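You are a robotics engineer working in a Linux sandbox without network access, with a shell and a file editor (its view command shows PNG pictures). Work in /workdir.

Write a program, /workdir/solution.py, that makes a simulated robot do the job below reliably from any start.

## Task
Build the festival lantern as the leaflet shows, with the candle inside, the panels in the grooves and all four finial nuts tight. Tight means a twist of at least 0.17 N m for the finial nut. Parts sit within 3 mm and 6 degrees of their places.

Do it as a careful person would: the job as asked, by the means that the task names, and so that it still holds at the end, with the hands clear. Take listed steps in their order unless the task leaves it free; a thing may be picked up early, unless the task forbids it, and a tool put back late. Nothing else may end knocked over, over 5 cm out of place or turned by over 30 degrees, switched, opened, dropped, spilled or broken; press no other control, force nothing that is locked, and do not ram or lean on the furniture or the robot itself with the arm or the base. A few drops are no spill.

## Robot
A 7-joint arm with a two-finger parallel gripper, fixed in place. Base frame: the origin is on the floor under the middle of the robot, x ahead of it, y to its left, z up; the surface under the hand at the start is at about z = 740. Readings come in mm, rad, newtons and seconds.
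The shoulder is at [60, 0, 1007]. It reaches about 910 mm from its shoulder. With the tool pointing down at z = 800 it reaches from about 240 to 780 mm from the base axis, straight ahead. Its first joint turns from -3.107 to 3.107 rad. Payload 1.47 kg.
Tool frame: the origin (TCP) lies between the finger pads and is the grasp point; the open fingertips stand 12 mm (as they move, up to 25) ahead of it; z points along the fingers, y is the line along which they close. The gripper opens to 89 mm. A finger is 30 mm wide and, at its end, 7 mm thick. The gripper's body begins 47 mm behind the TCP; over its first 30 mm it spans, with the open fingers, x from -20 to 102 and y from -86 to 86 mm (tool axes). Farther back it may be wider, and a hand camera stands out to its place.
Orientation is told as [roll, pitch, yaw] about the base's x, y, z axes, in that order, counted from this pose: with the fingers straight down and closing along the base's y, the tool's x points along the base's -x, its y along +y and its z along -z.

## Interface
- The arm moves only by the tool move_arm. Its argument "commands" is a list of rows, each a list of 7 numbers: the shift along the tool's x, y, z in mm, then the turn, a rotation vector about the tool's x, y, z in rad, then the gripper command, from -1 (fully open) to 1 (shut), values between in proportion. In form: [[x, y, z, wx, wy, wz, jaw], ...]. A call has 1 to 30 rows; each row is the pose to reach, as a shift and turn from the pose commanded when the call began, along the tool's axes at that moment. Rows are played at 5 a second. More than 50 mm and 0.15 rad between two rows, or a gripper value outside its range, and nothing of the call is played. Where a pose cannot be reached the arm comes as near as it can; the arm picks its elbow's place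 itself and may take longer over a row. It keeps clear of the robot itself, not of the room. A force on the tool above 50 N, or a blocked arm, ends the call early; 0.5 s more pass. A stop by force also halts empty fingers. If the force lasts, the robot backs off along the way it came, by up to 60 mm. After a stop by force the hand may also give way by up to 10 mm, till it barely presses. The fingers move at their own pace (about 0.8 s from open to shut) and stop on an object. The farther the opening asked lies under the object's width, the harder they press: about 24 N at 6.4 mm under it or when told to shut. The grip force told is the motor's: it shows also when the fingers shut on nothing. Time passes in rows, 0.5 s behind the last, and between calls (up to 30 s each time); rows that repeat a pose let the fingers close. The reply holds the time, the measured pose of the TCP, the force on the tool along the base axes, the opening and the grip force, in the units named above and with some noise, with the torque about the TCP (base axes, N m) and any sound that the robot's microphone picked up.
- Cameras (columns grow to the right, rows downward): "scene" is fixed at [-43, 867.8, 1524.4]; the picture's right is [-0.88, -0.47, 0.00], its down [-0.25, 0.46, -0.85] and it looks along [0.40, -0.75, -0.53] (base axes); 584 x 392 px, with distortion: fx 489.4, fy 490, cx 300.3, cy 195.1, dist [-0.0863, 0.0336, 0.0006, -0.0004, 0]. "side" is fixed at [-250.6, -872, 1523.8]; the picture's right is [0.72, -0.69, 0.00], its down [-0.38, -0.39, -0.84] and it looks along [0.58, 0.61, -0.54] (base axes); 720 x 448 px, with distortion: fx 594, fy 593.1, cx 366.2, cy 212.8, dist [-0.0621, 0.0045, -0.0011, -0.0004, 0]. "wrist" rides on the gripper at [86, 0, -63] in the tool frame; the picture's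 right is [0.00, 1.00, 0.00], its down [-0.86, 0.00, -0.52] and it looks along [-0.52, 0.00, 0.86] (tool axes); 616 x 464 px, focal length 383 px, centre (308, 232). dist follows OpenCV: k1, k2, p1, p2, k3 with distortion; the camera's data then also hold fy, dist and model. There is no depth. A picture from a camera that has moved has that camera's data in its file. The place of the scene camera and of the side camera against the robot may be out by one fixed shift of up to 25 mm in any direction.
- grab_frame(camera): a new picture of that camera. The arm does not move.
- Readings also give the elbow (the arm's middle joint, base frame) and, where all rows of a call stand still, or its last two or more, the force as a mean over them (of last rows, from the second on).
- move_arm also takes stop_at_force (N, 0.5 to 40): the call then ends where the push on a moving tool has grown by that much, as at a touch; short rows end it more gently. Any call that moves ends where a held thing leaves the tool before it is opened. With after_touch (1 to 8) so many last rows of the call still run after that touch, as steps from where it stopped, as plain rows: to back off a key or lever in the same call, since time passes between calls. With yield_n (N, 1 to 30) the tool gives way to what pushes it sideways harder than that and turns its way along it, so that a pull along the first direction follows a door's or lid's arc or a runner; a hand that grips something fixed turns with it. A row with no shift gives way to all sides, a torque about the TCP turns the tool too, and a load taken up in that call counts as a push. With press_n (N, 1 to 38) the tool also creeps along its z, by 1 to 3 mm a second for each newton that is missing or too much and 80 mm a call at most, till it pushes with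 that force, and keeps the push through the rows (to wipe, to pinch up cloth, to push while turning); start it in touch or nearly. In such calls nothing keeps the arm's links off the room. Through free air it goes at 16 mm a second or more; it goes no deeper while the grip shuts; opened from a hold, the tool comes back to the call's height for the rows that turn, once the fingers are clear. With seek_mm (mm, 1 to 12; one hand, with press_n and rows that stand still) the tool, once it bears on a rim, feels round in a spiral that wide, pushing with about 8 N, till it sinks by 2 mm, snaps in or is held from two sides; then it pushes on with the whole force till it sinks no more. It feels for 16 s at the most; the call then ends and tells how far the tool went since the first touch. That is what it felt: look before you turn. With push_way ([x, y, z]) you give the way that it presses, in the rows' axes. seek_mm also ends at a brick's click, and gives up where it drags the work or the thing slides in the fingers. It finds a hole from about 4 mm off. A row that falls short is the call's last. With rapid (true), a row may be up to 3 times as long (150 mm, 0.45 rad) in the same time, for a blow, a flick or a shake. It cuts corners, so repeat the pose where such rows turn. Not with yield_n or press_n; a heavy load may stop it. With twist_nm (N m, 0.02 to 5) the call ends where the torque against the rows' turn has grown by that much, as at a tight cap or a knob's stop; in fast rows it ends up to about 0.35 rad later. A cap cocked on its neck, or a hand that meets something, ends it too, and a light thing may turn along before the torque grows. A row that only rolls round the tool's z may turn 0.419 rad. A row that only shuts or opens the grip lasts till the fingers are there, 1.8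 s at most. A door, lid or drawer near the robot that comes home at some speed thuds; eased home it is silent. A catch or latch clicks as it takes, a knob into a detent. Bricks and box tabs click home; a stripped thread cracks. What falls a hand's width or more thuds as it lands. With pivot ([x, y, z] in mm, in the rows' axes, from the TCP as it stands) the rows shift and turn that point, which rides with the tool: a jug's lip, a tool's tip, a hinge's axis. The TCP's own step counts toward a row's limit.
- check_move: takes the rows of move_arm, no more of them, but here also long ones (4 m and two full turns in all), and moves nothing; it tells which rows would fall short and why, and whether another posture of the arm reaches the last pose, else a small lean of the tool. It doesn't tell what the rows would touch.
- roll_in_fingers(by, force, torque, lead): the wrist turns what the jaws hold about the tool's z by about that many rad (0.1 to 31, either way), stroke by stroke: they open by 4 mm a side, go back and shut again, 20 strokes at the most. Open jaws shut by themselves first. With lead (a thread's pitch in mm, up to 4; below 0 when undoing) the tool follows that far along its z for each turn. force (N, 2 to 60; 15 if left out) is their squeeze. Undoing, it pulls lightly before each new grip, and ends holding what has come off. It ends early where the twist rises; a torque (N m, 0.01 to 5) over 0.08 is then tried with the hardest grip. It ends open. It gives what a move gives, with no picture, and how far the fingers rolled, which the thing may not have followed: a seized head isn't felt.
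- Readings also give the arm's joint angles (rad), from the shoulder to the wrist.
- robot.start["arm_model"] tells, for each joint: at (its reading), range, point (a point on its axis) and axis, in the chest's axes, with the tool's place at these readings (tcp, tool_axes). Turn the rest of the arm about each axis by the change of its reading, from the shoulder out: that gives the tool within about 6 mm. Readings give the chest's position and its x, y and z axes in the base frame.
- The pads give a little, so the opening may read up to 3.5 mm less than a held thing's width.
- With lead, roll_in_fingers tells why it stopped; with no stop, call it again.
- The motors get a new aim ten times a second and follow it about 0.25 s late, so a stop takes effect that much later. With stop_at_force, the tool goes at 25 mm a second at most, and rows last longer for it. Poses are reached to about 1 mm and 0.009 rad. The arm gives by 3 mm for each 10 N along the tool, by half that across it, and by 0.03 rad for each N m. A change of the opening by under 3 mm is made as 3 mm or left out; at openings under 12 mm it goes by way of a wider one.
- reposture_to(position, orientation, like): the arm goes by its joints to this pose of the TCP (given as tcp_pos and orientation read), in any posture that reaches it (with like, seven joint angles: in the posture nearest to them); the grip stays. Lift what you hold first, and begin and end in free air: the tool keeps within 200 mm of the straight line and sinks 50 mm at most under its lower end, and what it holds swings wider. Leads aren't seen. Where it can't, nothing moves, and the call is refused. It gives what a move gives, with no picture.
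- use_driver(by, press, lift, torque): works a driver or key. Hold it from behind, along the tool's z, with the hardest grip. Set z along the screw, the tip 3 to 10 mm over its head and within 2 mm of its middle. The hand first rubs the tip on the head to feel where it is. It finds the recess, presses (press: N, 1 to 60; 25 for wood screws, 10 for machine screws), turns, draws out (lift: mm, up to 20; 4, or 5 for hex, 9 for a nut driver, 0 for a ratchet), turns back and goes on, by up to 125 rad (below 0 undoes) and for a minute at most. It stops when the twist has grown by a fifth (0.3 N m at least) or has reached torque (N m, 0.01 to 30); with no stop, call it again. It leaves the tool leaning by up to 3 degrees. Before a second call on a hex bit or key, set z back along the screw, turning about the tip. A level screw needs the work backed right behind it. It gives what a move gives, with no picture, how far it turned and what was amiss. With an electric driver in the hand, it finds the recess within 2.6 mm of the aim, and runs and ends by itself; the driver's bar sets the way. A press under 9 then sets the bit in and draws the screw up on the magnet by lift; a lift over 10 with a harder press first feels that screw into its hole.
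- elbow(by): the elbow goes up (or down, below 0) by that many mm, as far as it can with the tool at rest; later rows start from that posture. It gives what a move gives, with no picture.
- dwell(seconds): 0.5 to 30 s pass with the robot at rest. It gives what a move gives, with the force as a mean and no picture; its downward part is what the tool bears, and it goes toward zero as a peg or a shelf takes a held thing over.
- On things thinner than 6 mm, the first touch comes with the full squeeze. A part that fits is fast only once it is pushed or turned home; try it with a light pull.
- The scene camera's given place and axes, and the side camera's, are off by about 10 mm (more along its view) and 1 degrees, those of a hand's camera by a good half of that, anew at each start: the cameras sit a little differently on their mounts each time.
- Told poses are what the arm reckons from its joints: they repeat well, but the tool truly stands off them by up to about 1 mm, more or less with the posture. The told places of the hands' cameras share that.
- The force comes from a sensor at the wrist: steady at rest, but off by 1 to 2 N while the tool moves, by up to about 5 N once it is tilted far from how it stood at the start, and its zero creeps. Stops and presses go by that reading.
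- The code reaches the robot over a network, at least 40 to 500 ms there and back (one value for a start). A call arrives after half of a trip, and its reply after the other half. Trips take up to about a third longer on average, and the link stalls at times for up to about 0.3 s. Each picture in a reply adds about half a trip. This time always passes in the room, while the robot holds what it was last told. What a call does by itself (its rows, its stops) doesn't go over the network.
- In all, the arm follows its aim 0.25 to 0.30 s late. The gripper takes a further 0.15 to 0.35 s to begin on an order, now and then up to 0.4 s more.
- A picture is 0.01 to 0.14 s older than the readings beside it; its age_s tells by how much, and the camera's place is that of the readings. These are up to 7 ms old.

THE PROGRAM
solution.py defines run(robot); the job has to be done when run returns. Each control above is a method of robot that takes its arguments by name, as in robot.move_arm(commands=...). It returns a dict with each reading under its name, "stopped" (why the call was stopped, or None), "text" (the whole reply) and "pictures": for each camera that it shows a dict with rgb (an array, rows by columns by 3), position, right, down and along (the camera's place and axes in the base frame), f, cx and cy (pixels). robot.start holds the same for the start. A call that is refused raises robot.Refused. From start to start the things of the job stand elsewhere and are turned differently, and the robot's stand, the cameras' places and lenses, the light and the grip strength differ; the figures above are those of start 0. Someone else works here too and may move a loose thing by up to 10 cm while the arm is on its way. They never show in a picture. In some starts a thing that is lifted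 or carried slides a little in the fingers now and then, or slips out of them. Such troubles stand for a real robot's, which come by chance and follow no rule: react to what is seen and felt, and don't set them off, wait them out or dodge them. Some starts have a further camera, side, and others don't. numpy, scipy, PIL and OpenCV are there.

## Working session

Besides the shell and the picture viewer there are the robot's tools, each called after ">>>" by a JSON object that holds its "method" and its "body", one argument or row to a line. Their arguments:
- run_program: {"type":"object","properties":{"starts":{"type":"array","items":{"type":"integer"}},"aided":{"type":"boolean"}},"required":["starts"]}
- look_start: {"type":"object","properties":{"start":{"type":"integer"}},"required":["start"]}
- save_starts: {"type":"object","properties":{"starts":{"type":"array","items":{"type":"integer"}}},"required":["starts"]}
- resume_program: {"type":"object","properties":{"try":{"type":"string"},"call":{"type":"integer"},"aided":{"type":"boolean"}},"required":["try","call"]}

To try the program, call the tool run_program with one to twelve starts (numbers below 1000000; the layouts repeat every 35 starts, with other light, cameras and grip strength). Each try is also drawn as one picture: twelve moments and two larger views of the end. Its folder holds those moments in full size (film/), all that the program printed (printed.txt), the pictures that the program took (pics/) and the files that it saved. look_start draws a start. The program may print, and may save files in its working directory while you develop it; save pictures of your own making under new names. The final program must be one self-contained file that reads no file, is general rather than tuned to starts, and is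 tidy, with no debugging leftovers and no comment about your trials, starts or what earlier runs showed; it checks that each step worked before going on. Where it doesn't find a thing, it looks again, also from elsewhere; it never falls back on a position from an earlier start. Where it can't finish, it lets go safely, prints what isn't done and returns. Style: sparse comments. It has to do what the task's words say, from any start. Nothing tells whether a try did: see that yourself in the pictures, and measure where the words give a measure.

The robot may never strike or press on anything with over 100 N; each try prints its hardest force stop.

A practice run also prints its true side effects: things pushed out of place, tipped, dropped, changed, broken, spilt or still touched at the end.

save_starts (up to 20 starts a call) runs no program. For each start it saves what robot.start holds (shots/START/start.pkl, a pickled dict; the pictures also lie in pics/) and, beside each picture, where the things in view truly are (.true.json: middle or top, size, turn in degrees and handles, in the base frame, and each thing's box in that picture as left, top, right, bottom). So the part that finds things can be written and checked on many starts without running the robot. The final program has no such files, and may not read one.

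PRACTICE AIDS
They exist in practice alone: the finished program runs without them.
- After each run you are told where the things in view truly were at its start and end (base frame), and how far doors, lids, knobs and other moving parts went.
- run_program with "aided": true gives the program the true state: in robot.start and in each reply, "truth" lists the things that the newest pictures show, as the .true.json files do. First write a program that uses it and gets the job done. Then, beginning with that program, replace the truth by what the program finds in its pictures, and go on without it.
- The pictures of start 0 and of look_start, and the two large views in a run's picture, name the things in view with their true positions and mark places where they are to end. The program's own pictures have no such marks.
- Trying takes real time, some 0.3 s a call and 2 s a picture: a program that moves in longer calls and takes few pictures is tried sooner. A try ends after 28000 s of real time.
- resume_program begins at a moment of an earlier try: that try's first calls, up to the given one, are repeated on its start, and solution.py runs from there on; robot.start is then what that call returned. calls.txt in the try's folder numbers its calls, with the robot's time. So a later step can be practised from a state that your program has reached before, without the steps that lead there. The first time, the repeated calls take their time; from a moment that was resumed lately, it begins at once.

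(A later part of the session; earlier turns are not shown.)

```bash
cd /workdir && cat dev/p4.py; cat dev/dbg.py; cat dev/off.py; cat lg.sh; cat /tmp/e.py
```

```text
# ---------------------------------------------------------------- the arm

HOME_AXES = np.diag([-1.0, 1.0, -1.0])
CAMERA_AT = np.array([87.0, 0, -63.5])
WIDEST = 88.8
EASY_REACH = 680.0


class Setback(Exception):
    """A step did not work out; the message says how."""


class Lost(Setback):
    """The held part has left the fingers."""


class Chain:
    """The arm's kinematics, with the elbow kept up."""

    def __init__(self, start):
        model, chest = start["arm_model"], np.array(start["chest position"])
        self.at, self.range = np.array(model["at"]), np.array(model["range"])
        self.points = np.array(model["point"]) + chest
        self.axes = np.array(model["axis"]) / np.linalg.norm(model["axis"], axis=1)[:, None]
        self.tool = pose(model["tcp"] + chest, Rotation.from_matrix(np.array(model["tool_axes"]).T).as_rotvec())

    def forward(self, q):
        T, points, axes = np.eye(4), np.zeros((7, 3)), np.zeros((7, 3))
        for i, R in enumerate(Rotation.from_rotvec(self.axes * (q - self.at)[:, None]).as_matrix()):
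            points[i], axes[i] = apply(T, self.points[i]), T[:3, :3] @ self.axes[i]
            T[:3, 3] += T[:3, :3] @ (self.points[i] - R @ self.points[i])
            T[:3, :3] = T[:3, :3] @ R
        return T @ self.tool, points, axes

    def joints(self, T):
        """Joint angles for a tool pose, well inside their ranges, or None."""
        flange = T[:3, 3] - 247 * T[:3, 2]
        if np.linalg.norm(flange - SHOULDER) > 722:
            return None
        az = azimuth(flange)
        q, free = np.array([az, 0, 0, 1.8, 0, 1.3, wrap(az - yaw_of(T))]), [0, 1, 3, 4, 5, 6]
        for _ in range(25):
            now, points, axes = self.forward(q)
            e = np.r_[T[:3, 3] - now[:3, 3], 300 * cv2.Rodrigues(T[:3, :3] @ now[:3, :3].T)[0][:, 0]]
            if np.abs(e).max() < 0.2:
                q[6] = wrap(q[6])
                inside = np.all(q > self.range[:, 0] + 0.12) and np.all(q < self.range[:, 1] - 0.12)
                return q if inside and q[3] > 0.68 and abs(q[4]) < 1.6 and q[5] > 0.12 else None
            J = np.vstack([np.cross(axes, now[:3, 3] - points).T, 300 * axes.T])[:, free]
            step = np.linalg.solve(J.T @ J + 25 * np.eye(6), J.T @ e)
            q[free] += step * min(1, 0.5 / np.abs(step).max())
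        return None


def hand_boxes(gap):
    """The hand as boxes in the tool frame, mirrored in y: rows of x0, x1, y0, y1, z0, z1."""
    y, tip = gap / 2, fingertip(gap)
    return np.array([[-15, 15, y, y + 7, tip - 16, tip], [-15, 15, y, y + 13, tip - 45, tip - 16],
                     [-17, 17, y, y + 24, -60, tip - 42], [-12, 12, 0, 60 + 0.3 * gap, -105, -47],
                     [-28, 28, 0, 54, -110, -47], [-40, 40, 0, 54, -300, -110], [-60, -35, 0, 22, -155, -98],
                     [68, 106, 0, 18, -85, -46], [35, 80, 0, 8, -125, -70]], float)


def between(A, B, t):
    return A @ pose(t * (inv(A) @ B)[:3, 3], t * rotvec(inv(A) @ B))


def stepped(A, B, step):
    D = inv(A) @ B
    n = int(max(np.linalg.norm(D[:3, 3]) / step, np.linalg.norm(rotvec(D)) / 0.12) - 1e-6) + 1
    return [between(A, B, k / n) for k in range(1, n + 1)]


def mismatch(A, B):
    D = inv(A) @ B
    return np.linalg.norm(np.r_[D[:3, 3], 100 * rotvec(D)])


class Arm:
    """The robot's controls. T is the measured tool pose, aim the commanded one."""

    def __init__(self, robot):
        self.robot, self.chain, self.jaw = robot, Chain(robot.start), -1.0
        self.read(robot.start)
        self.aim = self.T

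    def read(self, reply):
        self.T = np.eye(4)
        self.T[:3, :3] = Rotation.from_euler("xyz", reply["orientation"]).as_matrix() @ HOME_AXES
        self.T[:3, 3] = reply["tcp_pos"]
        self.q, self.gap = np.array(reply["joint angles"]), reply["finger_gap"]
        self.squeeze = reply["finger_force"]
        return reply["stopped"]

    @property
    def p(self):
        return self.T[:3, 3]

    def play(self, path, **options):
        """Moves through a list of poses. Gives the reason if it was stopped."""
        steps = [inv(self.aim) @ T for T in path]
        rows = [[*map(float, D[:3, 3]), *map(float, rotvec(D)), self.jaw] for D in steps]
        stopped = self.read(self.robot.move_arm(commands=rows, **options))
        if stopped:
            way = [between(A, B, t) for A, B in zip([self.aim] + path, path) for t in np.linspace(0, 1, 9)]
            near = min(way, key=lambda T: mismatch(T, self.T))
            self.aim = near if mismatch(near, self.T) < 1.5 else self.T
        else:
            self.aim = path[-1]
        return stopped

    def follow(self, path, step=45.0, rest=0, **options):
        """Straight from pose to pose, at most `step` mm a row, then `rest` still rows."""
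        rows = [T for A, B in zip([self.aim] + path, path) for T in stepped(A, B, step)] + path[-1:] * rest
        for k in range(0, len(rows), 30):
            stopped = self.play(rows[k:k + 30], **options)
            if stopped:
                return stopped

    def swing(self, path):
        """To the end of a path by the joints, which keeps the posture; along it by rows if that is refused."""
        T = path[-1]
        angles = Rotation.from_matrix(T[:3, :3] @ HOME_AXES).as_euler("xyz")
        try:
            stopped = self.read(self.robot.reposture_to(position=T[:3, 3].tolist(), orientation=angles.tolist(),
                                                        like=self.chain.joints(T).tolist()))
        except self.robot.Refused:
            return self.follow(path)
        self.aim = self.T if stopped else T
        return stopped

    def open(self, gap):
        jaw = float(np.clip(1 - 2 * gap / WIDEST, -1, 1))
        if jaw != self.jaw:
            self.jaw = jaw
            self.play([self.aim] * 2)

    def roll(self, angle, **options):
        """Turns what is between the fingers, then unwinds the wrist. Gives the reason if it ended early."""
        wrist = self.q[6]
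        stopped = self.read(self.robot.roll_in_fingers(by=angle, **options))
        self.aim, self.jaw = self.T, 1 - 2 * self.gap / WIDEST
        self.follow([self.aim @ flat(0, 0, 0, t * (wrist - self.q[6])) for t in (1 / 3, 2 / 3, 1)])
        return stopped
import pickle, os, time as _time, traceback
np.set_printoptions(precision=1,suppress=True,linewidth=170)
_LOG=open('log.txt','w'); _SH=[]; _J=[None]; _N=[0]; _ST={}
START=int(os.getcwd().split('start')[-1])
DROPS={}; STOP={}; CAP=2400; MISS=4; _T0=_time.time(); NOSCREW=False; RESUME=None
def L(*a):
    J=_J[0]; print(f"[{J.arm.reply['time_s']:.0f}s c{_N[0]}]",*a,file=_LOG,flush=True)
def ps(T): return f"({T[0,3]:.1f},{T[1,3]:.1f},{T[2,3]:.1f} y{np.degrees(yaw_of(T)):.1f} t{np.degrees(tilt_of(T)):.0f})" if T is not None else None
class _Counted:
    def __init__(s,r): s.r=r
    def __getattr__(s,n):
        f=getattr(s.r,n)
        if n in('start','Refused'): return f
        def g(**k): _N[0]+=1; return f(**k)
        return g
def _wrap(cls,name,before=None,after=None):
    f=getattr(cls,name)
    def g(self,*a,**k):
        if before: before(self,*a,**k)
        try: r=f(self,*a,**k)
        except Exception as e:
            if not getattr(e,'seen',0) and not isinstance(e,Setback): L(traceback.format_exc())
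            if not getattr(e,'seen',0): e.seen=1; L('!! SETBACK in',name,str(e)[:110],ps(_J[0].arm.T),'gap',_J[0].arm.gap); _save()
            raise
        if after: after(self,r,*a,**k)
        return r
    setattr(cls,name,g)
def _save():
    J=_J[0]; pickle.dump(dict(shots=_SH,fix=J.eye.fix if J.eye else None,grey=J.eye.grey if J.eye else None),open('shots.pkl','wb')); pickle.dump(_ST,open('states.pkl','wb'))
def _state(J):
    W=J.world; g=J.grip
    return dict(base=None if W.base is None else W.base.T.copy(),fitted={k:list(v) for k,v in W.fitted.items()},loose=[(t.kind,t.T.copy(),t.astray) for t in W.loose],ground=W.ground,spots=W.spots,
                grip=g and (g.kind,g.tool,g.width),lost_at=J.lost_at,bias=J.bias,tight=set(J.tight),misses=J.misses,rounds=J.rounds,aim=J.arm.aim,jaw=J.arm.jaw,eye=J.eye and (J.eye.fix,J.eye.grey))
def _load(J,S):
    W=J.world; W.base=Thing('base',S['base']); W.fitted=S['fitted']; W.loose=[Thing(*t) for t in S['loose']]; W.ground=S['ground']; W.spots=S['spots']
    J.grip=S['grip'] and Grip(*S['grip']); J.lost_at,J.bias,J.tight,J.misses,J.rounds=[S[k] for k in('lost_at','bias','tight','misses','rounds')]
    J.arm.aim,J.arm.jaw=S['aim'],S['jaw']; J.eye=Eye.__new__(Eye); J.eye.fix,J.eye.grey=S['eye']
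def _mark(J,*a):
    _ST[_N[0]]=dict(_state(J),what=traceback.extract_stack()[-3].line)
def _snap(J,T=None):
    if T is not None: J.travel(T)
    hand=[apply(J.arm.T,X) for X in fingers(J.arm.gap)]+(J.grip.part(J.arm.T).bodies if J.grip else [])
    r=J.robot.grab_frame(camera='wrist'); p=r['pictures']['wrist']
    q={k:v for k,v in p.items() if k!='rgb'}; q['png']=cv2.imencode('.png',p['rgb'])[1]
    who=[f.name for f in traceback.extract_stack() if f.name in('survey','find_base','examine','take','check_lantern','measure_lantern','check_hang')][-1:]
    _SH.append(dict(q,hand=hand,tool=J.arm.T.copy(),gap=J.arm.gap,name=who[0] if who else '?',state=_state(J),truth=r.get('truth'),t=J.arm.reply['time_s']))
    return p,hand
Job.snap=_snap
def _true(kind,p):
    tr=[q for s in _SH[-3:] for q in (s['truth'] or []) if kind in q['name'] and 'holder' not in q['name']]
    if not tr: return ''
    q=min(tr,key=lambda q:np.linalg.norm(np.array(q['centre'])-p)); return f"TRUE {q['centre']} y{q['yaw']} t{q['tilt']}"
def _init(s,r,*a):
    _J[0]=s
_wrap(Job,'__init__',after=_init)
_wrap(Job,'survey',before=_mark,after=lambda s,r:L('survey',len(_SH),'base',ps(s.world.base.T),' '.join(f"{t.kind}{'*'*t.astray}({t.T[0,3]:.0f},{t.T[1,3]:.0f})" for t in s.world.loose)))
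_wrap(Job,'find_base',after=lambda s,r,v:L('calibrated',s.eye.fix[:3,3],np.degrees(rotvec(s.eye.fix))))
_wrap(Job,'examine',after=lambda s,r,p:L('examine',len(_SH),p.kind,ps(p.T),p.middle,_true(p.kind,p.middle)))
_wrap(Job,'take',after=lambda s,r,p,P,**k:L('take',p.kind,ps(P.take),'leave',ps(P.leave),f'early {P.early:.0f} gap',s.arm.gap,'grip',s.arm.reply['finger_force']))
_wrap(World,'fit_lantern',after=lambda s,r,v,T,*a:L('  lantern',len(_SH),ps(r[0]),f'd{s.lantern_shift(r[0]):.1f} share {r[1]:.2f}/{r[2]}'))
_wrap(World,'locate',after=lambda s,r,k,*a:L('  locate',len(_SH),k,ps(r),'' if r is None else Thing(k,r).middle,'' if r is None else _true(k,Thing(k,r).middle)))
_wrap(Grip,'sight',before=lambda s,v,T:L('  thought',ps(s.part(T).T)),after=lambda s,r,v,T:L('  seen',ps(s.part(T).T),_true(s.kind,T[:3,3])))
_wrap(Job,'lower',after=lambda s,r,T,*a:L('  lower',r,f'high {s.arm.p[2]-T[2,3]:.1f}',s.arm.p,s.arm.force,'gap',s.arm.gap))
_wrap(Job,'feel_in',after=lambda s,r,P:L('in',f'{r:.1f}','bias',s.bias))
_wrap(Job,'excess',after=lambda s,r,*a:L('excess',f'{r:.1f}'))
_wrap(Job,'set_down',after=lambda s,r,p:L('set down',ps(r.T)))
def _drop(J):
    kind=J.grip.kind; key=(kind,len(J.world.fitted[kind]))
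    todo=DROPS.get(START,{}).get(key)
    if not todo: return
    f=todo.pop(0)
    A=J.arm; over=J.choose_seat()[2]
    if f>=1: J.travel(over)
    else:
        way=J.world.route(A.aim,A.q,over,(A.gap,A.gap),J.grip)[1]; A.follow(way[:1+int(f*len(way))],step=35)
    L('DROP',key,f,J.grip.part(A.T).middle); A.open(J.grip.open); A.open(0); J.check_hold()
_wrap(Job,'install',before=_drop)
class _Stop(BaseException): pass
def _adv(J):
    if J.progress()>=STOP.get(START,99) or _time.time()-_T0>CAP or J.misses>=MISS: raise _Stop
    _mark(J)
_wrap(Job,'advance',before=_adv)
def _drift(s,r,T,*a):
    q=s.arm.chain.joints(T)
    if s.grip and q is not None and np.abs(s.arm.q-q).max()>0.25: L('  drift',(s.arm.q-q).round(2).tolist(),s.arm.reply['elbow'])
_wrap(Job,'travel',after=_drift)
_wrap(Job,'drag',after=lambda s,r,p,c:L('dragged',p.kind,c,p.middle,s.arm.p))
for _n in('advance','survey','travel','tighten','fetch','measure_lantern','put_aside','bring_base_near'): _wrap(Job,_n)
_tighten=Job.tighten
Job.tighten=lambda s,seat: s.tight.add(seat) if NOSCREW else _tighten(s,seat)
_wrap(World,'measure',after=lambda s,r,p,v,**k:(k or r is None) and L('  recheck' if k else '  measure',len(_SH),ps(r),None if r is None else round(apart(r,p.T),1)))
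_read=Arm.read
def _rd(s,reply):
    s.reply=reply; s.force=np.array(reply['wrist_force'])
    if _J[0] and 'fingers rolled' in reply: L('roll',reply['fingers rolled'],reply['tcp_pos'],reply['stopped'],reply.get('sound'))
    return _read(s,reply)
Arm.read=_rd
def _play(s,r,path,**k):
    if r and 'force on the tool' not in r: L('stop:',r[:100])
    if s.reply.get('sound'): L('sound',s.reply['sound'])
_wrap(Arm,'play',after=_play)
_wrap(Arm,'swing',after=lambda s,r,T:(r or s.reply.get('sound')) and L('swing:',r,s.reply.get('sound')))
_run=run
def _resumed(robot):
    folder,call=RESUME; S=pickle.load(open(f'/workdir/runs/{folder}/states.pkl','rb'))[call]
    s0=pickle.load(open(f'/workdir/shots/{START%35}/start.pkl','rb')); _N[0]=call
    if 'tcp_pos' not in robot.start: robot.start.update(robot.dwell(seconds=0.5))
    for k in ('arm_model','chest position'): robot.start.setdefault(k,s0[k])
    J=Job(robot); _load(J,S)
    climb,survey=J.world.climb,J.survey
    def once(*a): J.world.climb=climb
    J.world.climb=once
    if 'survey' not in S['what']:
        def skip(): J.survey=survey; del J.put_aside
        J.survey=skip; J.put_aside=lambda:None
    J.build(); J.step_back(); print(J.undone())
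def run(robot):
    t0=_time.time(); robot=_Counted(robot)
    try: (_resumed if RESUME else _run)(robot)
    except _Stop: _J[0].step_back()
    except Exception: print(traceback.format_exc()[-600:]); L(traceback.format_exc())
    _save(); J=_J[0]
    print('END',{k:len(v) for k,v in J.world.fitted.items()},'tight',len(J.tight),f"{J.arm.reply['time_s']:.0f}s real {_time.time()-t0:.0f}s cpu {_time.process_time():.0f}")
import sys, pickle, json, os
sys.path.insert(0,'/workdir'); sys.path.insert(0,'/workdir/dev')
from mont import mont
for _p in ('p1','p2','p3','p4','p5','p6'):
    if os.path.exists(f'/workdir/dev/{_p}.py'): exec(compile(open(f'/workdir/dev/{_p}.py').read(),f'/workdir/dev/{_p}.py','exec'))
np.set_printoptions(precision=2,suppress=True,linewidth=170)
DS=(1,2,3,4,6,8,13,19,23,25,33,34)
def load(s,run='007'):
    S=pickle.load(open(f'/workdir/runs/{run}_start{s}/shots.pkl','rb'))
    eye=Eye([p['rgb'] for p in S[:7]]); V=[]
    for p in S:
        T=np.eye(4); T[:3,:3]=p['R']; T[:3,3]=p['tcp']
        v=View(p,[apply(T,X) for X in fingers(p.get('gap',88.8))],eye); v.tool=T; v.name=p['name']; V.append(v)
    return eye,V
def truth(s,name):
    out=[]
    for x in json.load(open(f'/workdir/shots/{s%35}/pics/000_scene.true.json'))['things']:
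        if x['name']==name: out.append(flat(x['centre'][0],x['centre'][1],x['foot_top_z'][0],np.radians(x['yaw'])))
    return out
def overlay(v,shape,T,hidden=(),scale=3,reach=2.5,pad=15,im=None):
    X,N,F,W=edge_points(v,shape,T,hidden,reach)
    uv=v.project(apply(T,X)); allp=v.project(apply(T,np.vstack([c for c,m in shape if m])))
    x0,y0=np.maximum(allp.min(0)-pad,0).astype(int); x1,y1=np.minimum(allp.max(0)+pad,[v.w,v.h]).astype(int)
    im=cv2.resize((v.rgb if im is None else im)[y0:y1,x0:x1,::-1],None,fx=scale,fy=scale,interpolation=cv2.INTER_CUBIC)
    e=misfit(v,T,(X,N,F,W))
    for u,w,r in zip(uv,W,e):
        cv2.circle(im,tuple(((u-[x0,y0]+.5)*scale*16-8).astype(int)),12,(0,255,0) if w>0.3 and abs(r)<1.2 else (255,0,255),-1,cv2.LINE_AA,4)
    return im
CAL=pickle.load(open('/workdir/dev/cal.pkl','rb')); ALL=pickle.load(open('/workdir/dev/all.pkl','rb'))
def tru(s,name):
    out=[]
    for x in ALL[s%35]:
        T=flat(x['centre'][0],x['centre'][1],x['foot_top_z'][0],np.radians(x['yaw']))
        if x['name']==name and all(apart(T,o)>6 for o in out): out.append(T)
    return out
import glob
def shots(run):
    D=pickle.load(open(glob.glob(f'/workdir/runs/{run}/shots.pkl')[0],'rb'))
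    eye=Eye.__new__(Eye); eye.fix,eye.grey=D['fix'],D['grey']; V=[]
    for p in D['shots']:
        p['rgb']=cv2.imdecode(p['png'],1); v=View(p,p.get('hand') or [apply(p['tool'],X) for X in fingers(p['gap'])],eye); v.tool,v.gap=p['tool'],p['gap']; v.name,v.state,v.truth,v.t=p['name'],p['state'],p['truth'],p['t']; V.append(v)
    return V
def world_at(v,s=0):
    W=World(Chain(pickle.load(open(f'/workdir/shots/{s%35}/start.pkl','rb')))); S=v.state
    W.base=Thing('base',S['base']); W.fitted={k:list(x) for k,x in S['fitted'].items()}; W.loose=[Thing(*t) for t in S['loose']]
    W.ground=S['ground'] if S.get('ground') is not None else ConvexHull(W.cloud()[:,:2]).equations
    W.spots=S.get('spots')
    return W
def ps(T): return f"({T[0,3]:.1f},{T[1,3]:.1f},{T[2,3]:.1f} y{np.degrees(yaw_of(T)):.1f} t{np.degrees(tilt_of(T)):.0f})" if T is not None else None

DEBUG=int(os.environ.get('D',0))
#!/bin/bash
# lg.sh RUN [context]: the log round each setback, and a digest of the rest
f=/workdir/runs/$1/log.txt
grep -v -E "recheck|  lantern .* d(0|1)\.[0-9] " $f | sed -E 's/ TRUE/ T/; s/ (leaflet|post rack|nut board|panel rack)\([-0-9,]*\)//g' | cut -c1-210 | grep -E -B${2:-2} -A${3:-5} "SETBACK|DROP|Traceback"
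def sub(p,a,b):
    f=f'/workdir/dev/{p}.py'; s=open(f).read()
    assert s.count(a)==1,(p,a,s.count(a)); open(f,'w').write(s.replace(a,b))
```

```bash
cd /workdir && cat dev/p3.py
```

```text
# ---------------------------------------------------------------- the parts
# A shape is a list of convex bodies with their material; a body without one only hides others.
# Each part's origin is the middle of its underside.

ROD_AT, ROD_TOP = 48.0, 141.0
POST_HALF, POST_HEIGHT = 9.75, 100.0
PANEL_HALF, PANEL_HEIGHT = 41.5, 94.0
BOARD = 12.0
LEAFLET_SLOPE = 0.577
CORNERS = [flat(0, 0, 0, k * QUARTER) @ flat(ROD_AT, ROD_AT, 0) for k in range(4)]


def ring_piece(k):
    a = (k + np.array([0, 0.5, 1])) * np.pi / 8
    return np.array([[r * np.cos(b), r * np.sin(b), z] for b in a for r, z in ((20.1, 26), (20.1, 28.8), (23.9, 28.5))])


RODS = [(apply(C, lathe((2.7, 20), (2.9, ROD_TOP), n=8)), None) for C in CORNERS]
SOCKETS = [(apply(C @ flat(0, 0, 0, k * QUARTER), box(-13.7, 13.7, 10.65, 13.7, 25.8, 26.2)), "trim")
           for C in CORNERS for k in range(4)]
BASE = SOCKETS + [(ring_piece(k), "trim") for k in range(16)] + RODS
PLINTH = np.vstack([box(-w, w, -w, w, z, z) for w, z in ((66.7, 0), (68.7, 7.8), (64.4, 22))])[::2]
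CANDLE = [(lathe((19, 0), (19, 46), (17.5, 48)), "cream"), (lathe((4, 48), (4, 68), n=8), None)]
ROOF_PLATE = [(box(-69, 69, -69, 69, 0, 5.5), "red"), (lathe((12, 20), (12, 55), n=12), None)]
ROOF = ROOF_PLATE + [(apply(C, lathe((3.2, 5.5))), "hole") for C in CORNERS]
POST_TOP = [(lathe((3, POST_HEIGHT)), "hole")]
POST = [(box(-POST_HALF, POST_HALF, -POST_HALF, POST_HALF, 0, POST_HEIGHT), "dark")]
PANEL = [(box(0.5 - PANEL_HALF, PANEL_HALF - 0.5, -1.5, 1.5, 0, PANEL_HEIGHT - 1.5), "scarlet")]
POST_SEATS = [flat(x, y, BOARD) for x in (-35, 35) for y in (-35, 35)]
PANEL_SEATS = [flat(0, y, BOARD) for y in (-75, -25, 25, 75)]


def slab(hx, hy, T=np.eye(4)):
    return apply(T, box(-hx, hx, -hy, hy, 0, 0))


def leaflet_level(z):
    """The leaflet's white side margins at a height, and the strips beyond them."""
    y = z * LEAFLET_SLOPE
    return ("paper", z, [slab(5, 12, flat(x, y, 0)) for x in (-204, 204)],
            [slab(8, 12, flat(x, y, 0)) for x in (-222, 222)])


# What each thing looks like from above, and the turn after which it repeats. A layer is a material,
# its height, its outlines and, unless that is all around them, the outlines that are free of it.
PLANS = {
    "base": ([("trim", 27, [c for c, m in BASE if m])], QUARTER),
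    "roof": ([("red", 6, [slab(69, 69)])], QUARTER),
    "candle": ([("wax", 48, [lathe((19, 0))])], None),
    "nut": ([("nut", 14, [lathe((12, 0))])], None),
    "post rack": ([("board", BOARD, [slab(60, 60)])], QUARTER),
    "panel rack": ([("board", BOARD, [slab(50, 95)])], np.pi),
    "nut board": ([("board", BOARD, [slab(25, 100)])], np.pi),
    "leaflet": ([("paper", 8, [slab(210, 5, flat(0, 9, 0))], [slab(210, 8, flat(0, -10, 0))]),
                 ("print", 50, [slab(205, 18, flat(0, 50 * LEAFLET_SLOPE, 0))],
                  [slab(20, 25, flat(x, 30, 0)) for x in (-235, 235)]),
                 leaflet_level(25)], 2 * np.pi),
}


def plan_view(views, material, z, xs, ys, hidden=()):
    """The views' mean of a material on the level z; nan where none of them sees."""
    grid = np.stack([*np.meshgrid(xs, ys), np.full((len(ys), len(xs)), z)], -1)
    total, count = np.zeros(grid.shape[:2], np.float32), np.zeros(grid.shape[:2], np.float32)
    for v in views:
        level = v.levels(material, grid, hidden)
        total += np.nan_to_num(level)
        count += np.isfinite(level)
    return np.where(count > 0, total / np.maximum(count, 1), np.float32(np.nan))


def stencil(layer, yaw, n, res, margin):
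    def draw(outlines):
        mask = np.zeros((2 * n + 1, 2 * n + 1), np.uint8)
        for corners in outlines:
            uv = (apply(flat(0, 0, 0, yaw), corners)[:, :2] / res + n) * 16
            cv2.fillConvexPoly(mask, cv2.convexHull(uv.round().astype(np.int32)), 1, shift=4)
        return mask

    inside = draw(layer[2])
    disc = cv2.getStructuringElement(cv2.MORPH_ELLIPSE, (2 * margin + 1,) * 2)
    around = draw(layer[3]) if len(layer) > 3 else cv2.dilate(inside, disc) - inside
    return (inside / inside.sum() - around / around.sum()).astype(np.float32)


def spot(views, plan, count=1, near=None, within=150, res=3.0, hidden=(), floor=TABLE):
    """The likeliest places of a thing that stands on a level floor, best first, as (score, pose)."""
    layers, period = plan
    if near is None:
        xs, ys = np.arange(-250, 1050, res), np.arange(-900, 1000, res)
    else:
        xs, ys = (np.arange(c - within, c + within, res) for c in near[:2, 3])
    size = max(np.linalg.norm(c[:, :2], axis=1).max() for layer in layers for outlines in layer[2:] for c in outlines)
    margin = max(2, round(8 / res))
    n = int(size / res) + margin + 2
    maps = [np.nan_to_num(plan_view(views, m, floor + z, xs, ys, hidden), nan=0.2) for m, z, *_ in layers]
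    yaws = [0.0] if period is None else np.arange(0, period, np.clip(2 * res / size, 0.04, 0.15))
    best, turn = np.full(maps[0].shape, -1.0), np.zeros(maps[0].shape)
    for yaw in yaws:
        score = sum(cv2.filter2D(m, -1, stencil(layer, yaw, n, res, margin), borderType=cv2.BORDER_REPLICATE)
                    for m, layer in zip(maps, layers)) / len(layers)
        turn[score > best] = yaw
        best = np.maximum(best, score)
    X, Y = np.meshgrid(xs, ys)
    found = []
    for _ in range(count):
        k = np.unravel_index(np.argmax(best), best.shape)
        found.append((best[k], flat(X[k], Y[k], floor, turn[k])))
        best[np.hypot(X - X[k], Y - Y[k]) < min(1.5 * size, 60)] = -1
    return found


def calibrate(eye, views, base):
    """Corrects the camera's place on the hand so that all views agree on the lantern's base."""
    scale = np.array([6, 6, 6, 0.012, 0.012, 0.012, 30, 30, 0.3])
    x = np.r_[eye.fix[:3, 3] / 6, rotvec(eye.fix) / 0.012, np.zeros(4)]

    def unpack(x):
        d = x[:9] * scale
        return pose(d[:3], d[3:6]), nudged(base, (d[6], d[7], 0), (0, 0, d[8]))

    def solve(x, edges, scale):
        def errors(x):
            fix, T = unpack(x)
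            return np.concatenate([misfit(v, T, e, v.told @ fix) for v, e in zip(views, edges)]) - x[-1]
        weight = np.concatenate([e[3] for e in edges])
        x = robust_solve(errors, x, weight, np.ones(10), scale)
        return x, np.mean((np.abs(errors(x)) < 1.2) & (weight > 0.3))

    own = []
    for v in views:
        guess = spot([v], PLANS["base"], near=base, within=110, res=2.0)[0][1]
        T, share, _ = fit([v], BASE, guess, (10, 10, 10, 0.015, 0.015, 0.1), reaches=(5, 4, 2.5))
        own.append(T @ flat(0, 0, 0, -round((yaw_of(T) - yaw_of(base)) / QUARTER) * QUARTER)
                   if share > 0.6 and apart(T, base) < 35 else None)
    views, own = [v for v, T in zip(views, own) if T is not None], [T for T in own if T is not None]
    if len(views) < 3:
        return base, 0.0
    edges = [edge_points(v, BASE, T, (), 2.5) for v, T in zip(views, own)]
    for spread in (30, 5, 1.5):
        x, share = solve(x, edges, spread)
    for _ in range(2):
        eye.fix, T = unpack(x)
        x, share = solve(x, [edge_points(v, BASE, T, (), 2.5) for v in views], 0.6)
    eye.fix, T = unpack(x)
    return T, share


def groove_side(views, post, turns):
    """The post turned so that its grooves lie on its x and y sides, and how clearly they show."""
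    def colour(v, T, x, y):
        X = np.stack(np.meshgrid(x, y, [POST_HEIGHT]), -1).reshape(len(y), -1, 3)
        return v.sample(v.rgb, v.project(apply(T, X)), 0).mean((0, 1)) / v.white

    def notch(v, T):
        inside, *flanks = (colour(v, T, np.linspace(6.9, 8.9, 4), y + np.linspace(-1, 1, 4)) for y in (0, -4, 4))
        return np.sqrt(min(np.linalg.norm(inside - flank) for flank in flanks))

    def side(v, T):
        within, beyond = (np.array([colour(v, T, [x], y + np.linspace(-1, 1, 3)) for y in (-7, 7)])
                          for x in (9.0, 10.8))
        return np.sqrt(np.linalg.norm(within - beyond, axis=1)).mean()

    scores = []
    for turn in turns:
        sides = [post @ flat(0, 0, 0, turn + k * QUARTER) for k in range(4)]
        notches, outline = (np.mean([[f(v, T) for T in sides] for v in views], 0) for f in (notch, side))
        scores.append((notches[0] + notches[1] - notches[2] - notches[3], outline.sum()))
    best = np.argmax(np.sum(scores, 1))
    return post @ flat(0, 0, 0, turns[best]), scores[best][0]


NUT_MIDDLE = np.array([0, 0, 10.5])
NUT_RIMS = lathe((3.1, 0), (7.4, 0), (7.4, 4), (12, 4), (12, 14.5), (9.1, 14.5), n=28) - NUT_MIDDLE
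NUT_DOME = lathe((7, 18.5), (4, 22), (1, 24), n=12) - NUT_MIDDLE
NUT_PROFILE = np.array([[0, 3.99, 4, 14.5, 14.51, 18.5, 22, 24], [7.4, 7.4, 12, 12, 9.1, 7, 4, 0]]) - [[10.5], [0.4]]
NUT_RESTS = (0.0, 0.733, 1.571, 2.409)
BALL = [(lathe(*[(12.3 * np.sin(a), 12.3 * np.cos(a)) for a in np.linspace(0.2, 2.94, 7)], n=12), "brass")]


def nut_likeness(views, states):
    """How well a nut's rims and outline lie on edges. A state is its middle's x, y, z, a tilt and that tilt's axis."""
    tilt, axis = states[:, 3:4], states[:, 4]
    R = Rotation.from_rotvec(tilt * np.c_[np.cos(axis), np.sin(axis), 0 * axis]).as_matrix()
    rims, ahead, dome = (X @ R.transpose(0, 2, 1) + states[:, None, :3]
                         for X in (NUT_RIMS, NUT_RIMS + 0.05 * np.cross(UP, NUT_RIMS), NUT_DOME))
    outward = lathe((1, 0), n=36)[:, :2]
    total = 0
    for v in views:
        def step(name, uv, d):
            return v.sample(v.map(name), uv - d, 0) - v.sample(v.map(name), uv + d, 0)

        sight = (v.pose[:3, 3] - states[:, :3])[:, None] @ R - NUT_RIMS
        sight /= np.linalg.norm(sight, axis=2, keepdims=True)
        Y = NUT_RIMS[:, None] + sight[:, :, None] * np.array([1, 2, 3.5, 5, 7, 10, 13])[:, None]
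        seen = ~(np.hypot(Y[..., 0], Y[..., 1]) < np.interp(Y[..., 2], *NUT_PROFILE, left=0)).any(2)
        uv = v.project(rims)
        along = v.project(ahead) - uv
        length = np.linalg.norm(along, axis=2)
        along *= 1.2 / length[..., None]
        across = along[..., ::-1] * [1, -1]
        seen &= np.minimum(*(v.sample(v.map("brass"), uv + k * across, 0) for k in (-1.5, 1.5))) > 0.45
        edge = np.tanh(np.maximum(np.abs(step("shade", uv, across)) - np.abs(step("shade", uv, along)), 0) / 0.12)
        total += ((edge - 0.4) * seen * length).sum(1) * np.linalg.norm(v.pose[:3, 3] - states[0, :3]) / v.f
        dark = np.clip((0.4 - v.sample(v.map("gold"), uv[:, None, :28].mean(2), 1)[:, 0]) / 0.15, -1, 1)
        total += 4 * dark * (sight[:, 0, 2] < -0.25)
        uv = np.concatenate([uv, v.project(dome)], 1)
        rim = np.take_along_axis(uv, np.argmax(uv @ outward.T, 1)[..., None], 1)
        total += 18 * np.tanh(step("brass", rim, 1.2 * outward) / 0.5).mean(1)
    return total / len(views)


def nut_pose(views, guess):
    """A nut's pose, upright or in one of the ways it rests when tipped over, and how well it fits."""
    leeway = (15, 15, 15, 0, 0, 0)
    fits = [fit(views, BALL, pose(guess[:3, 3] + z * UP), leeway, reaches=(14, 8, 5, 5)) for z in (11, 11 + BOARD)]
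    middle = max(fits, key=lambda f: f[1])[0][:3, 3]
    steps = np.vstack([np.zeros(5), np.eye(5), -np.eye(5)]) * [1, 1, 1, 0, 0.15]
    best = []
    for tilt in NUT_RESTS:
        states = np.array([[*middle, tilt, a] for a in (np.arange(24) * np.pi / 12 if tilt else [0])])
        for size, keep in ((1.2, 24), (1, 10), (1, 5), (0.7, 4), (0.7, 3), (0.5, 2), (0.5, 2), (0.3, 1), (0.3, 1)):
            tries = states[:keep, None] + size * steps
            scores = nut_likeness(views, tries.reshape(-1, 5)).reshape(len(tries), -1)
            order = np.argsort(-scores.max(1))
            states = tries[order, scores.argmax(1)[order]]
        best.append((scores.max(), states[0]))
    score, (x, y, z, tilt, axis) = max(best, key=lambda b: b[0])
    return flat(x, y, z, axis) @ pose(w=(tilt, 0, 0)) @ pose(-NUT_MIDDLE), score


def border(u, v, n):
    """Points round a rectangle with the half sides u and v, n to a side."""
    u, v, t = np.array(u), np.array(v), np.linspace(-1, 1, n, endpoint=False)[:, None]
    return np.vstack([side * (a + t * b) for side in (1, -1) for a, b in ((u, v), (v, -u))])


SHAPES = {"base": BASE, "candle": CANDLE, "post": POST, "panel": PANEL, "roof": ROOF}
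# Points of each part that show a material from whatever side it is seen.
PROBES = {
    "candle": {"wax": lathe((3, 10), (3, 24), (3, 38), n=6), "ivory": lathe((18, 1), (18, 45), n=12),
               "brass": lathe((0.5, 58), n=4)},
    "post": {"brown": np.vstack([box(-9, 9, -9, 9, z, 100 - z) for z in (1, 15, 29, 43)])},
    "panel": {"scarlet": border((40, 0, 0), (0, 0, 45.5), 8) + (0, 0, PANEL_HEIGHT / 2)},
    "roof": {"scarlet": border((67.5, 0, 0), (0, 67.5, 0), 7) + (0, 0, 3), "brown": lathe((6, 48), n=6)},
}
UNSURE = 0.4


class Search:
    """Finds a part in any pose by where the views show its colours.

    The bodies `alike` have these colours too; the bodies `around` may hide it.
    """

    def __init__(self, kind, views, alike, around):
        self.kind, self.views, self.alike = kind, views, alike
        self.corners = SHAPES[kind][0][0]
        self.middle = (self.corners.min(0) + self.corners.max(0)) / 2
        self.maps = []
        for v in views:
            least, telling = np.float32(UNSURE) * v.covered(around), 1 - v.covered(alike)
            self.maps.append({m: (np.clip(v.map(m), least, 1) - np.float32(UNSURE)) * telling for m in PROBES[kind]})

    def scores(self, R, middles):
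        total, seen = 0, 0
        for material, X in PROBES[self.kind].items():
            X = (X - self.middle) @ R.transpose(0, 2, 1) + middles[:, None]
            levels = np.hstack([v.sample(maps[material], v.project(X)) for v, maps in zip(self.views, self.maps)])
            total, seen = total + np.nansum(levels, 1), seen + np.isfinite(levels).sum(1) + X.shape[1] / 2
        return total / seen / (1 - UNSURE)

    def score(self, T):
        return self.scores(T[None, :3, :3], apply(T, self.middle)[None])[0]

    def find(self, allowed, supported):
        """The part's pose, `supported` and with its middle at an `allowed` place, or None."""
        rng, seeds = np.random.default_rng(0), [np.zeros((0, 3))]
        for v, maps in zip(self.views, self.maps):
            uv = np.argwhere(next(iter(maps.values())) > 0.3)[:, ::-1]
            if len(uv):
                seeds.append(v.on_level(rng.choice(uv, 1500), TABLE + 10 + 130 * rng.random((1500, 1)) ** 4))
        seeds = np.vstack(seeds)
        seeds = seeds[allowed(seeds)]
        best, most = None, 0.45
        for rest in {"roof": [0], "panel": [QUARTER]}.get(self.kind, [0, QUARTER]) + [None, None] if len(seeds) else []:
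            rough = self.climb(rng, rng.choice(seeds, 4000), rest, allowed)
            tries = [(ANYHOW, (5, 4, 2.5), 0), (ANYHOW, (14, 8, 4, 2.5), 0)]
            if rest is not None:
                tries.append((ON_TABLE, (5, 4, 2.5), 0.06))
            for leeway, reaches, bonus in tries:
                T, share, _ = fit(self.views, SHAPES[self.kind], rough, leeway, self.alike, reaches)
                T = T if share > 0.3 else rough
                merit = self.score(T) + share / 2 + bonus
                if self.score(T) > 0.15 and merit > most and supported(T):
                    best, most = T, merit
        return best

    def climb(self, rng, seeds, rest, allowed):
        """Improves many random poses round the seeds step by step. Given a rest, they lie on the table at that tilt."""
        free = np.array([1, 1, 1] if rest is None else [0, 0, 1])
        turns = Rotation.from_rotvec(rng.uniform(-np.pi, np.pi, (len(seeds), 3)) * free)
        R = (turns * Rotation.from_rotvec((rest or 0, 0, 0))).as_matrix()
        inside = (rng.choice(self.corners, len(R)) - self.middle) * rng.random((len(R), 1))
        R, middles = R[:, None], (seeds - np.einsum("nij,nj->ni", R, inside))[:, None]
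        for size, keep in zip(np.geomspace(14, 0.3, 22), np.geomspace(120, 3, 22).astype(int)):
            lowest_middle = TABLE - (R[:, :, 2] @ (self.corners - self.middle).T).min(2)
            middles[..., 2] = np.maximum(middles[..., 2], lowest_middle) if rest is None else lowest_middle
            scores = self.scores(R.reshape(-1, 3, 3), middles.reshape(-1, 3)) - ~allowed(middles.reshape(-1, 3))
            scores = scores.reshape(len(R), -1)
            order = np.argsort(-scores.max(1))[:keep]
            R, middles = (a[order, scores.argmax(1)[order]] for a in (R, middles))
            steps = size * rng.normal(size=(keep, 600 // keep + 10, 6))
            steps *= np.linspace(0, 1, steps.shape[1])[:, None]
            turns = Rotation.from_rotvec((steps[..., 3:] * free / 35).reshape(-1, 3)).as_matrix()
            R, middles = turns.reshape(keep, -1, 3, 3) @ R[:, None], middles[:, None] + steps[..., :3]
        return pose(middles[0, 0], Rotation.from_matrix(R[0, 0]).as_rotvec()) @ pose(-self.middle)
```

```bash
cd /workdir && grep -v -E "recheck" runs/041_start67/log.txt | cut -c1-230 | head -70; sed -n 160,176p runs/041_start67/calls.txt | cut -c1-200
```

```text
[55s c33] calibrated [ 1.8 -3.6 -5.8] [ 0.3 -0.2  0.3]
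[55s c33] survey 11 base (487.0,319.3,740.0 y86.3 t0) leaflet(678,512) roof(377,597) post rack(161,540) nut board(698,120) panel rack(611,204) post(157,491) post(112,544) post(210,536) post(165,589) panel(664,257) panel(629,222) p
[73s c39] examine 13 candle (327.0,361.3,740.0 y0.0 t0) [327.  361.3 764. ] TRUE [327.0, 362.0, 774.0] y179.0 t0
[88s c46] take candle (327.0,361.3,780.1 y60.0 t180) leave (487.0,319.3,802.1 y-3.7 t180) early 0 gap 37.6 grip 27.6
[93s c49]   lantern 15 (487.1,319.1,740.0 y86.3 t0) d0.3 share 0.95/478
[104s c52]   lower True high 0.3 [487.2 319.7 802.4] [ 0.  -0.7  0.8] gap 37.6
[104s c52] in 0.3 bias [0. 0. 0.]
[116s c61] examine 17 post (157.7,489.8,752.0 y-139.5 t0) [157.7 489.8 802. ] TRUE [158.0, 490.0, 802.0] y-140.0 t0
[130s c68] take post (157.7,489.8,834.0 y40.5 t180) leave (538.0,364.1,844.0 y-3.7 t180) early 0 gap 20.1 grip 27.8
[138s c70]   drift [0.24, 0.02, -0.31, -0.0, 0.14, 0.01, -0.08] [183.8, 126.0, 1246.9]
[138s c71]   lantern 19 (487.1,319.1,740.0 y86.3 t0) d0.2 share 0.99/255
[151s c74]   lower True high -0.1 [538.1 364.  843.9] [ 0.2 -0.6  0.8] gap 20.1
[151s c74] in -0.1 bias [0. 0. 0.]
[164s c83] examine 21 post (112.4,542.9,752.0 y128.5 t0) [112.4 542.9 802. ] TRUE [112.0, 544.0, 802.0] y130.0 t0
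[180s c91] !! SETBACK in take the post has left the fingers (112.3,543.2,859.3 y38.7 t180) gap 35.0
[205s c114]   lantern 29 (487.5,319.4,740.0 y86.2 t0) d0.6 share 0.74/331
[222s c126]   locate 33 post (140.3,569.1,752.6 y132.9 t3) [142.5 569.4 802.6] TRUE [134.0, 562.0, 807.0] y128.0 t35
[222s c126] survey 33 base (487.0,319.3,740.0 y86.3 t0) leaflet(674,512) roof(377,597) post rack(161,540) nut board(698,120) panel rack(611,204) post(112,544) post(210,536) post(165,589) panel(664,257) panel(629,222) panel(593,186
[240s c132]   measure 35 None None
[257s c144]   locate 39 post (132.1,539.4,749.4 y177.2 t25) [140.8 558.4 794.9] TRUE [134.0, 562.0, 807.0] y128.0 t35
[257s c144] examine 39 post (132.1,539.4,749.4 y177.2 t25) [140.8 558.4 794.9] TRUE [134.0, 562.0, 807.0] y128.0 t35
[270s c150]   measure 41 None None
[287s c162]   locate 45 post (112.7,542.2,766.6 y127.1 t35) [134.4 561.  807.5] TRUE [134.0, 562.0, 807.0] y128.0 t35
[287s c162] examine 45 post (112.7,542.2,766.6 y127.1 t35) [134.4 561.  807.5] TRUE [134.0, 562.0, 807.0] y128.0 t35
[305s c169] take post (140.5,567.2,836.7 y37.1 t177) leave (460.8,476.8,818.9 y19.5 t145) early 0 gap 20.1 grip 27.7
[312s c171]   drift [0.49, 0.04, -0.52, 0.05, 0.43, -0.14, -0.28] [116.7, 163.1, 1249.9]
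[317s c172]   lower True high 0.4 [460.5 476.7 819.3] [ 0.3 -0.9  1.1] gap 20.1
[319s c174] set down (470.0,480.0,740.0 y109.5 t0)
[329s c182] examine 48 post (469.2,480.2,740.0 y109.5 t0) [469.2 480.2 790. ] TRUE [469.0, 481.0, 790.0] y110.0 t0
[344s c189] take post (469.2,480.2,822.0 y19.5 t180) leave (531.8,268.3,844.0 y-3.7 t180) early 0 gap 20.1 grip 27.7
[350s c192]   lantern 50 (487.4,318.4,740.0 y86.1 t0) d1.3 share 0.63/123
[352s c194]   lower True high 138.7 [532.5 268.5 982.7] [ 0.  -0.5  0.6] gap 20.1
[356s c197]   lower True high 138.6 [533.2 268.4 982.6] [ 0.4 -0.3  0.5] gap 20.1
[359s c200]   lower True high 138.7 [532.7 269.5 982.7] [ 0.5 -0.2  0.3] gap 20.1
[370s c204]   lower True high 19.7 [530.9 268.9 863.7] [ 0.6 -1.2  0.5] gap 20.1
[370s c204] in 19.7 bias [-0.3  0.6  0. ]
[381s c209]   lower True high -0.2 [531.6 268.9 886.7] [ 0.5 -0.6  0.7] gap 11.8
[382s c210] excess -0.2
[393s c218]   measure 52 None None
[410s c230]   locate 56 post (295.6,596.0,742.2 y-11.7 t12) [294.2 586.  791.2] TRUE [290.0, 593.0, 760.0] y-145.0 t95
[410s c230] examine 56 post (295.6,596.0,742.2 y-11.7 t12) [294.2 586.  791.2] TRUE [290.0, 593.0, 760.0] y-145.0 t95
[422s c235] !! SETBACK in take a move was stopped in row 18: the force on the tool changed by as much as was asked; the commanded pose now li (294.8,583.4,857.7 y78.5 t179) gap 39.1
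[451s c258]   lantern 64 (487.6,319.5,740.0 y86.3 t0) d0.7 share 0.78/333
[467s c270]   locate 68 post (319.5,620.8,747.5 y-52.8 t33) [309.8 595.2 789.3] TRUE [291.0, 593.0, 760.0] y-145.0 t95
[467s c270]   locate 68 post (292.6,675.7,750.9 y-56.8 t84) [250.8 648.7 755.9] TRUE [251.0, 650.0, 757.0] y-56.0 t98
[467s c270] survey 68 base (487.0,319.3,740.0 y86.3 t0) leaflet(674,512) roof(377,597) post rack(161,540) nut board(698,120) panel rack(611,204) panel(664,257) panel(629,222) panel(593,186) panel(558,151) nut(431,168) nut(746,318)
[495s c282]   locate 72 post (331.4,619.4,752.7 y-53.2 t81) [290.9 591.3 760.9] TRUE [291.0, 593.0, 760.0] y-145.0 t95
[495s c282] examine 72 post (331.4,619.4,752.7 y-53.2 t81) [290.9 591.3 760.9] TRUE [291.0, 593.0, 760.0] y-145.0 t95
[502s c286] !! SETBACK in take the post has moved (271.1,589.8,863.4 y-138.8 t157) gap 38.0
[530s c309]   lantern 80 (487.5,319.6,740.0 y86.2 t0) d0.7 share 0.72/372
[549s c321]   locate 84 post (295.5,612.6,746.6 y36.7 t34) [307.1 587.4 788.2] TRUE [291.0, 593.0, 760.0] y-145.0 t95
[549s c321]   locate 84 post (292.8,676.9,749.7 y-59.0 t86) [250.  651.2 753.3] TRUE [251.0, 650.0, 757.0] y-56.0 t98
[549s c321] survey 84 base (487.0,319.3,740.0 y86.3 t0) leaflet(674,512) roof(377,597) post rack(161,540) nut board(698,120) panel rack(611,204) panel(664,257) panel(629,222) panel(593,186) panel(558,151) nut(746,318) nut(431,168)
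[577s c333]   locate 88 post (291.7,675.9,749.7 y-55.6 t77) [250.7 649.6 761.2] TRUE [251.0, 650.0, 757.0] y-56.0 t98
[577s c333] examine 88 post (291.7,675.9,749.7 y-55.6 t77) [250.7 649.6 761.2] TRUE [251.0, 650.0, 757.0] y-56.0 t98
[590s c338] !! SETBACK in take a move was stopped in row 15: the force on the tool changed by as much as was asked; the commanded pose now li (234.4,645.6,825.6 y36.8 t159) gap 38.8
[618s c361]   lantern 96 (487.4,319.6,740.0 y86.3 t0) d0.6 share 0.77/375
[638s c373]   locate 100 post (320.4,621.4,749.6 y-60.0 t44) [304.8 590.3 785.5] TRUE [290.0, 593.0, 760.0] y-145.0 t95
[638s c373]   locate 100 post (293.5,676.5,750.5 y-56.4 t83) [252.  649.2 756.3] TRUE [252.0, 651.0, 757.0] y-56.0 t98
[638s c373] survey 100 base (487.0,319.3,740.0 y86.3 t0) leaflet(674,512) roof(377,597) post rack(161,540) nut board(698,120) panel rack(611,204) panel(664,257) panel(629,222) panel(593,186) panel(558,151) nut(431,168) nut(746,318
[668s c385]   locate 104 post (291.9,678.7,749.2 y-57.2 t84) [250.6 651.1 754.7] TRUE [252.0, 651.0, 757.0] y-56.0 t98
[668s c385] examine 104 post (291.9,678.7,749.2 y-57.2 t84) [250.6 651.1 754.7] TRUE [252.0, 651.0, 757.0] y-56.0 t98
[678s c390] !! SETBACK in take a move was stopped in row 9: the force on the tool changed by as much as was asked; the commanded pose now lie (239.5,635.4,837.1 y27.9 t149) gap 39.1
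[712s c413]   lantern 112 (487.8,319.5,740.0 y86.4 t0) d0.8 share 0.75/361
[732s c425]   locate 116 post (292.9,612.6,746.4 y33.4 t41) [310.9 585.3 784.3] TRUE [290.0, 592.0, 760.0] y-145.0 t95
[732s c425]   locate 116 post (294.4,676.5,752.4 y-58.0 t88) [252.1 650.  754.3] TRUE [253.0, 651.0, 757.0] y-56.0 t99
[732s c425] survey 116 base (487.0,319.3,740.0 y86.3 t0) leaflet(674,512) roof(377,597) post rack(161,540) nut board(698,120) panel rack(611,204) panel(664,257) panel(629,222) panel(593,186) panel(558,151) nut(746,318) nut(431,168
160 286.3 s reposture_to
161 287.2 s move_arm
162 287.3 s grab_frame
163 290.4 s move_arm
164 295.4 s reposture_to
165 296.4 s move_arm
166 296.5 s grab_frame
167 302.1 s move_arm
168 303.8 s move_arm
169 305.3 s move_arm
170 311.3 s move_arm
171 312.3 s move_arm
172 316.7 s move_arm
173 318.2 s move_arm
174 319.4 s move_arm
175 320.5 s move_arm
176 322.4 s move_arm
```

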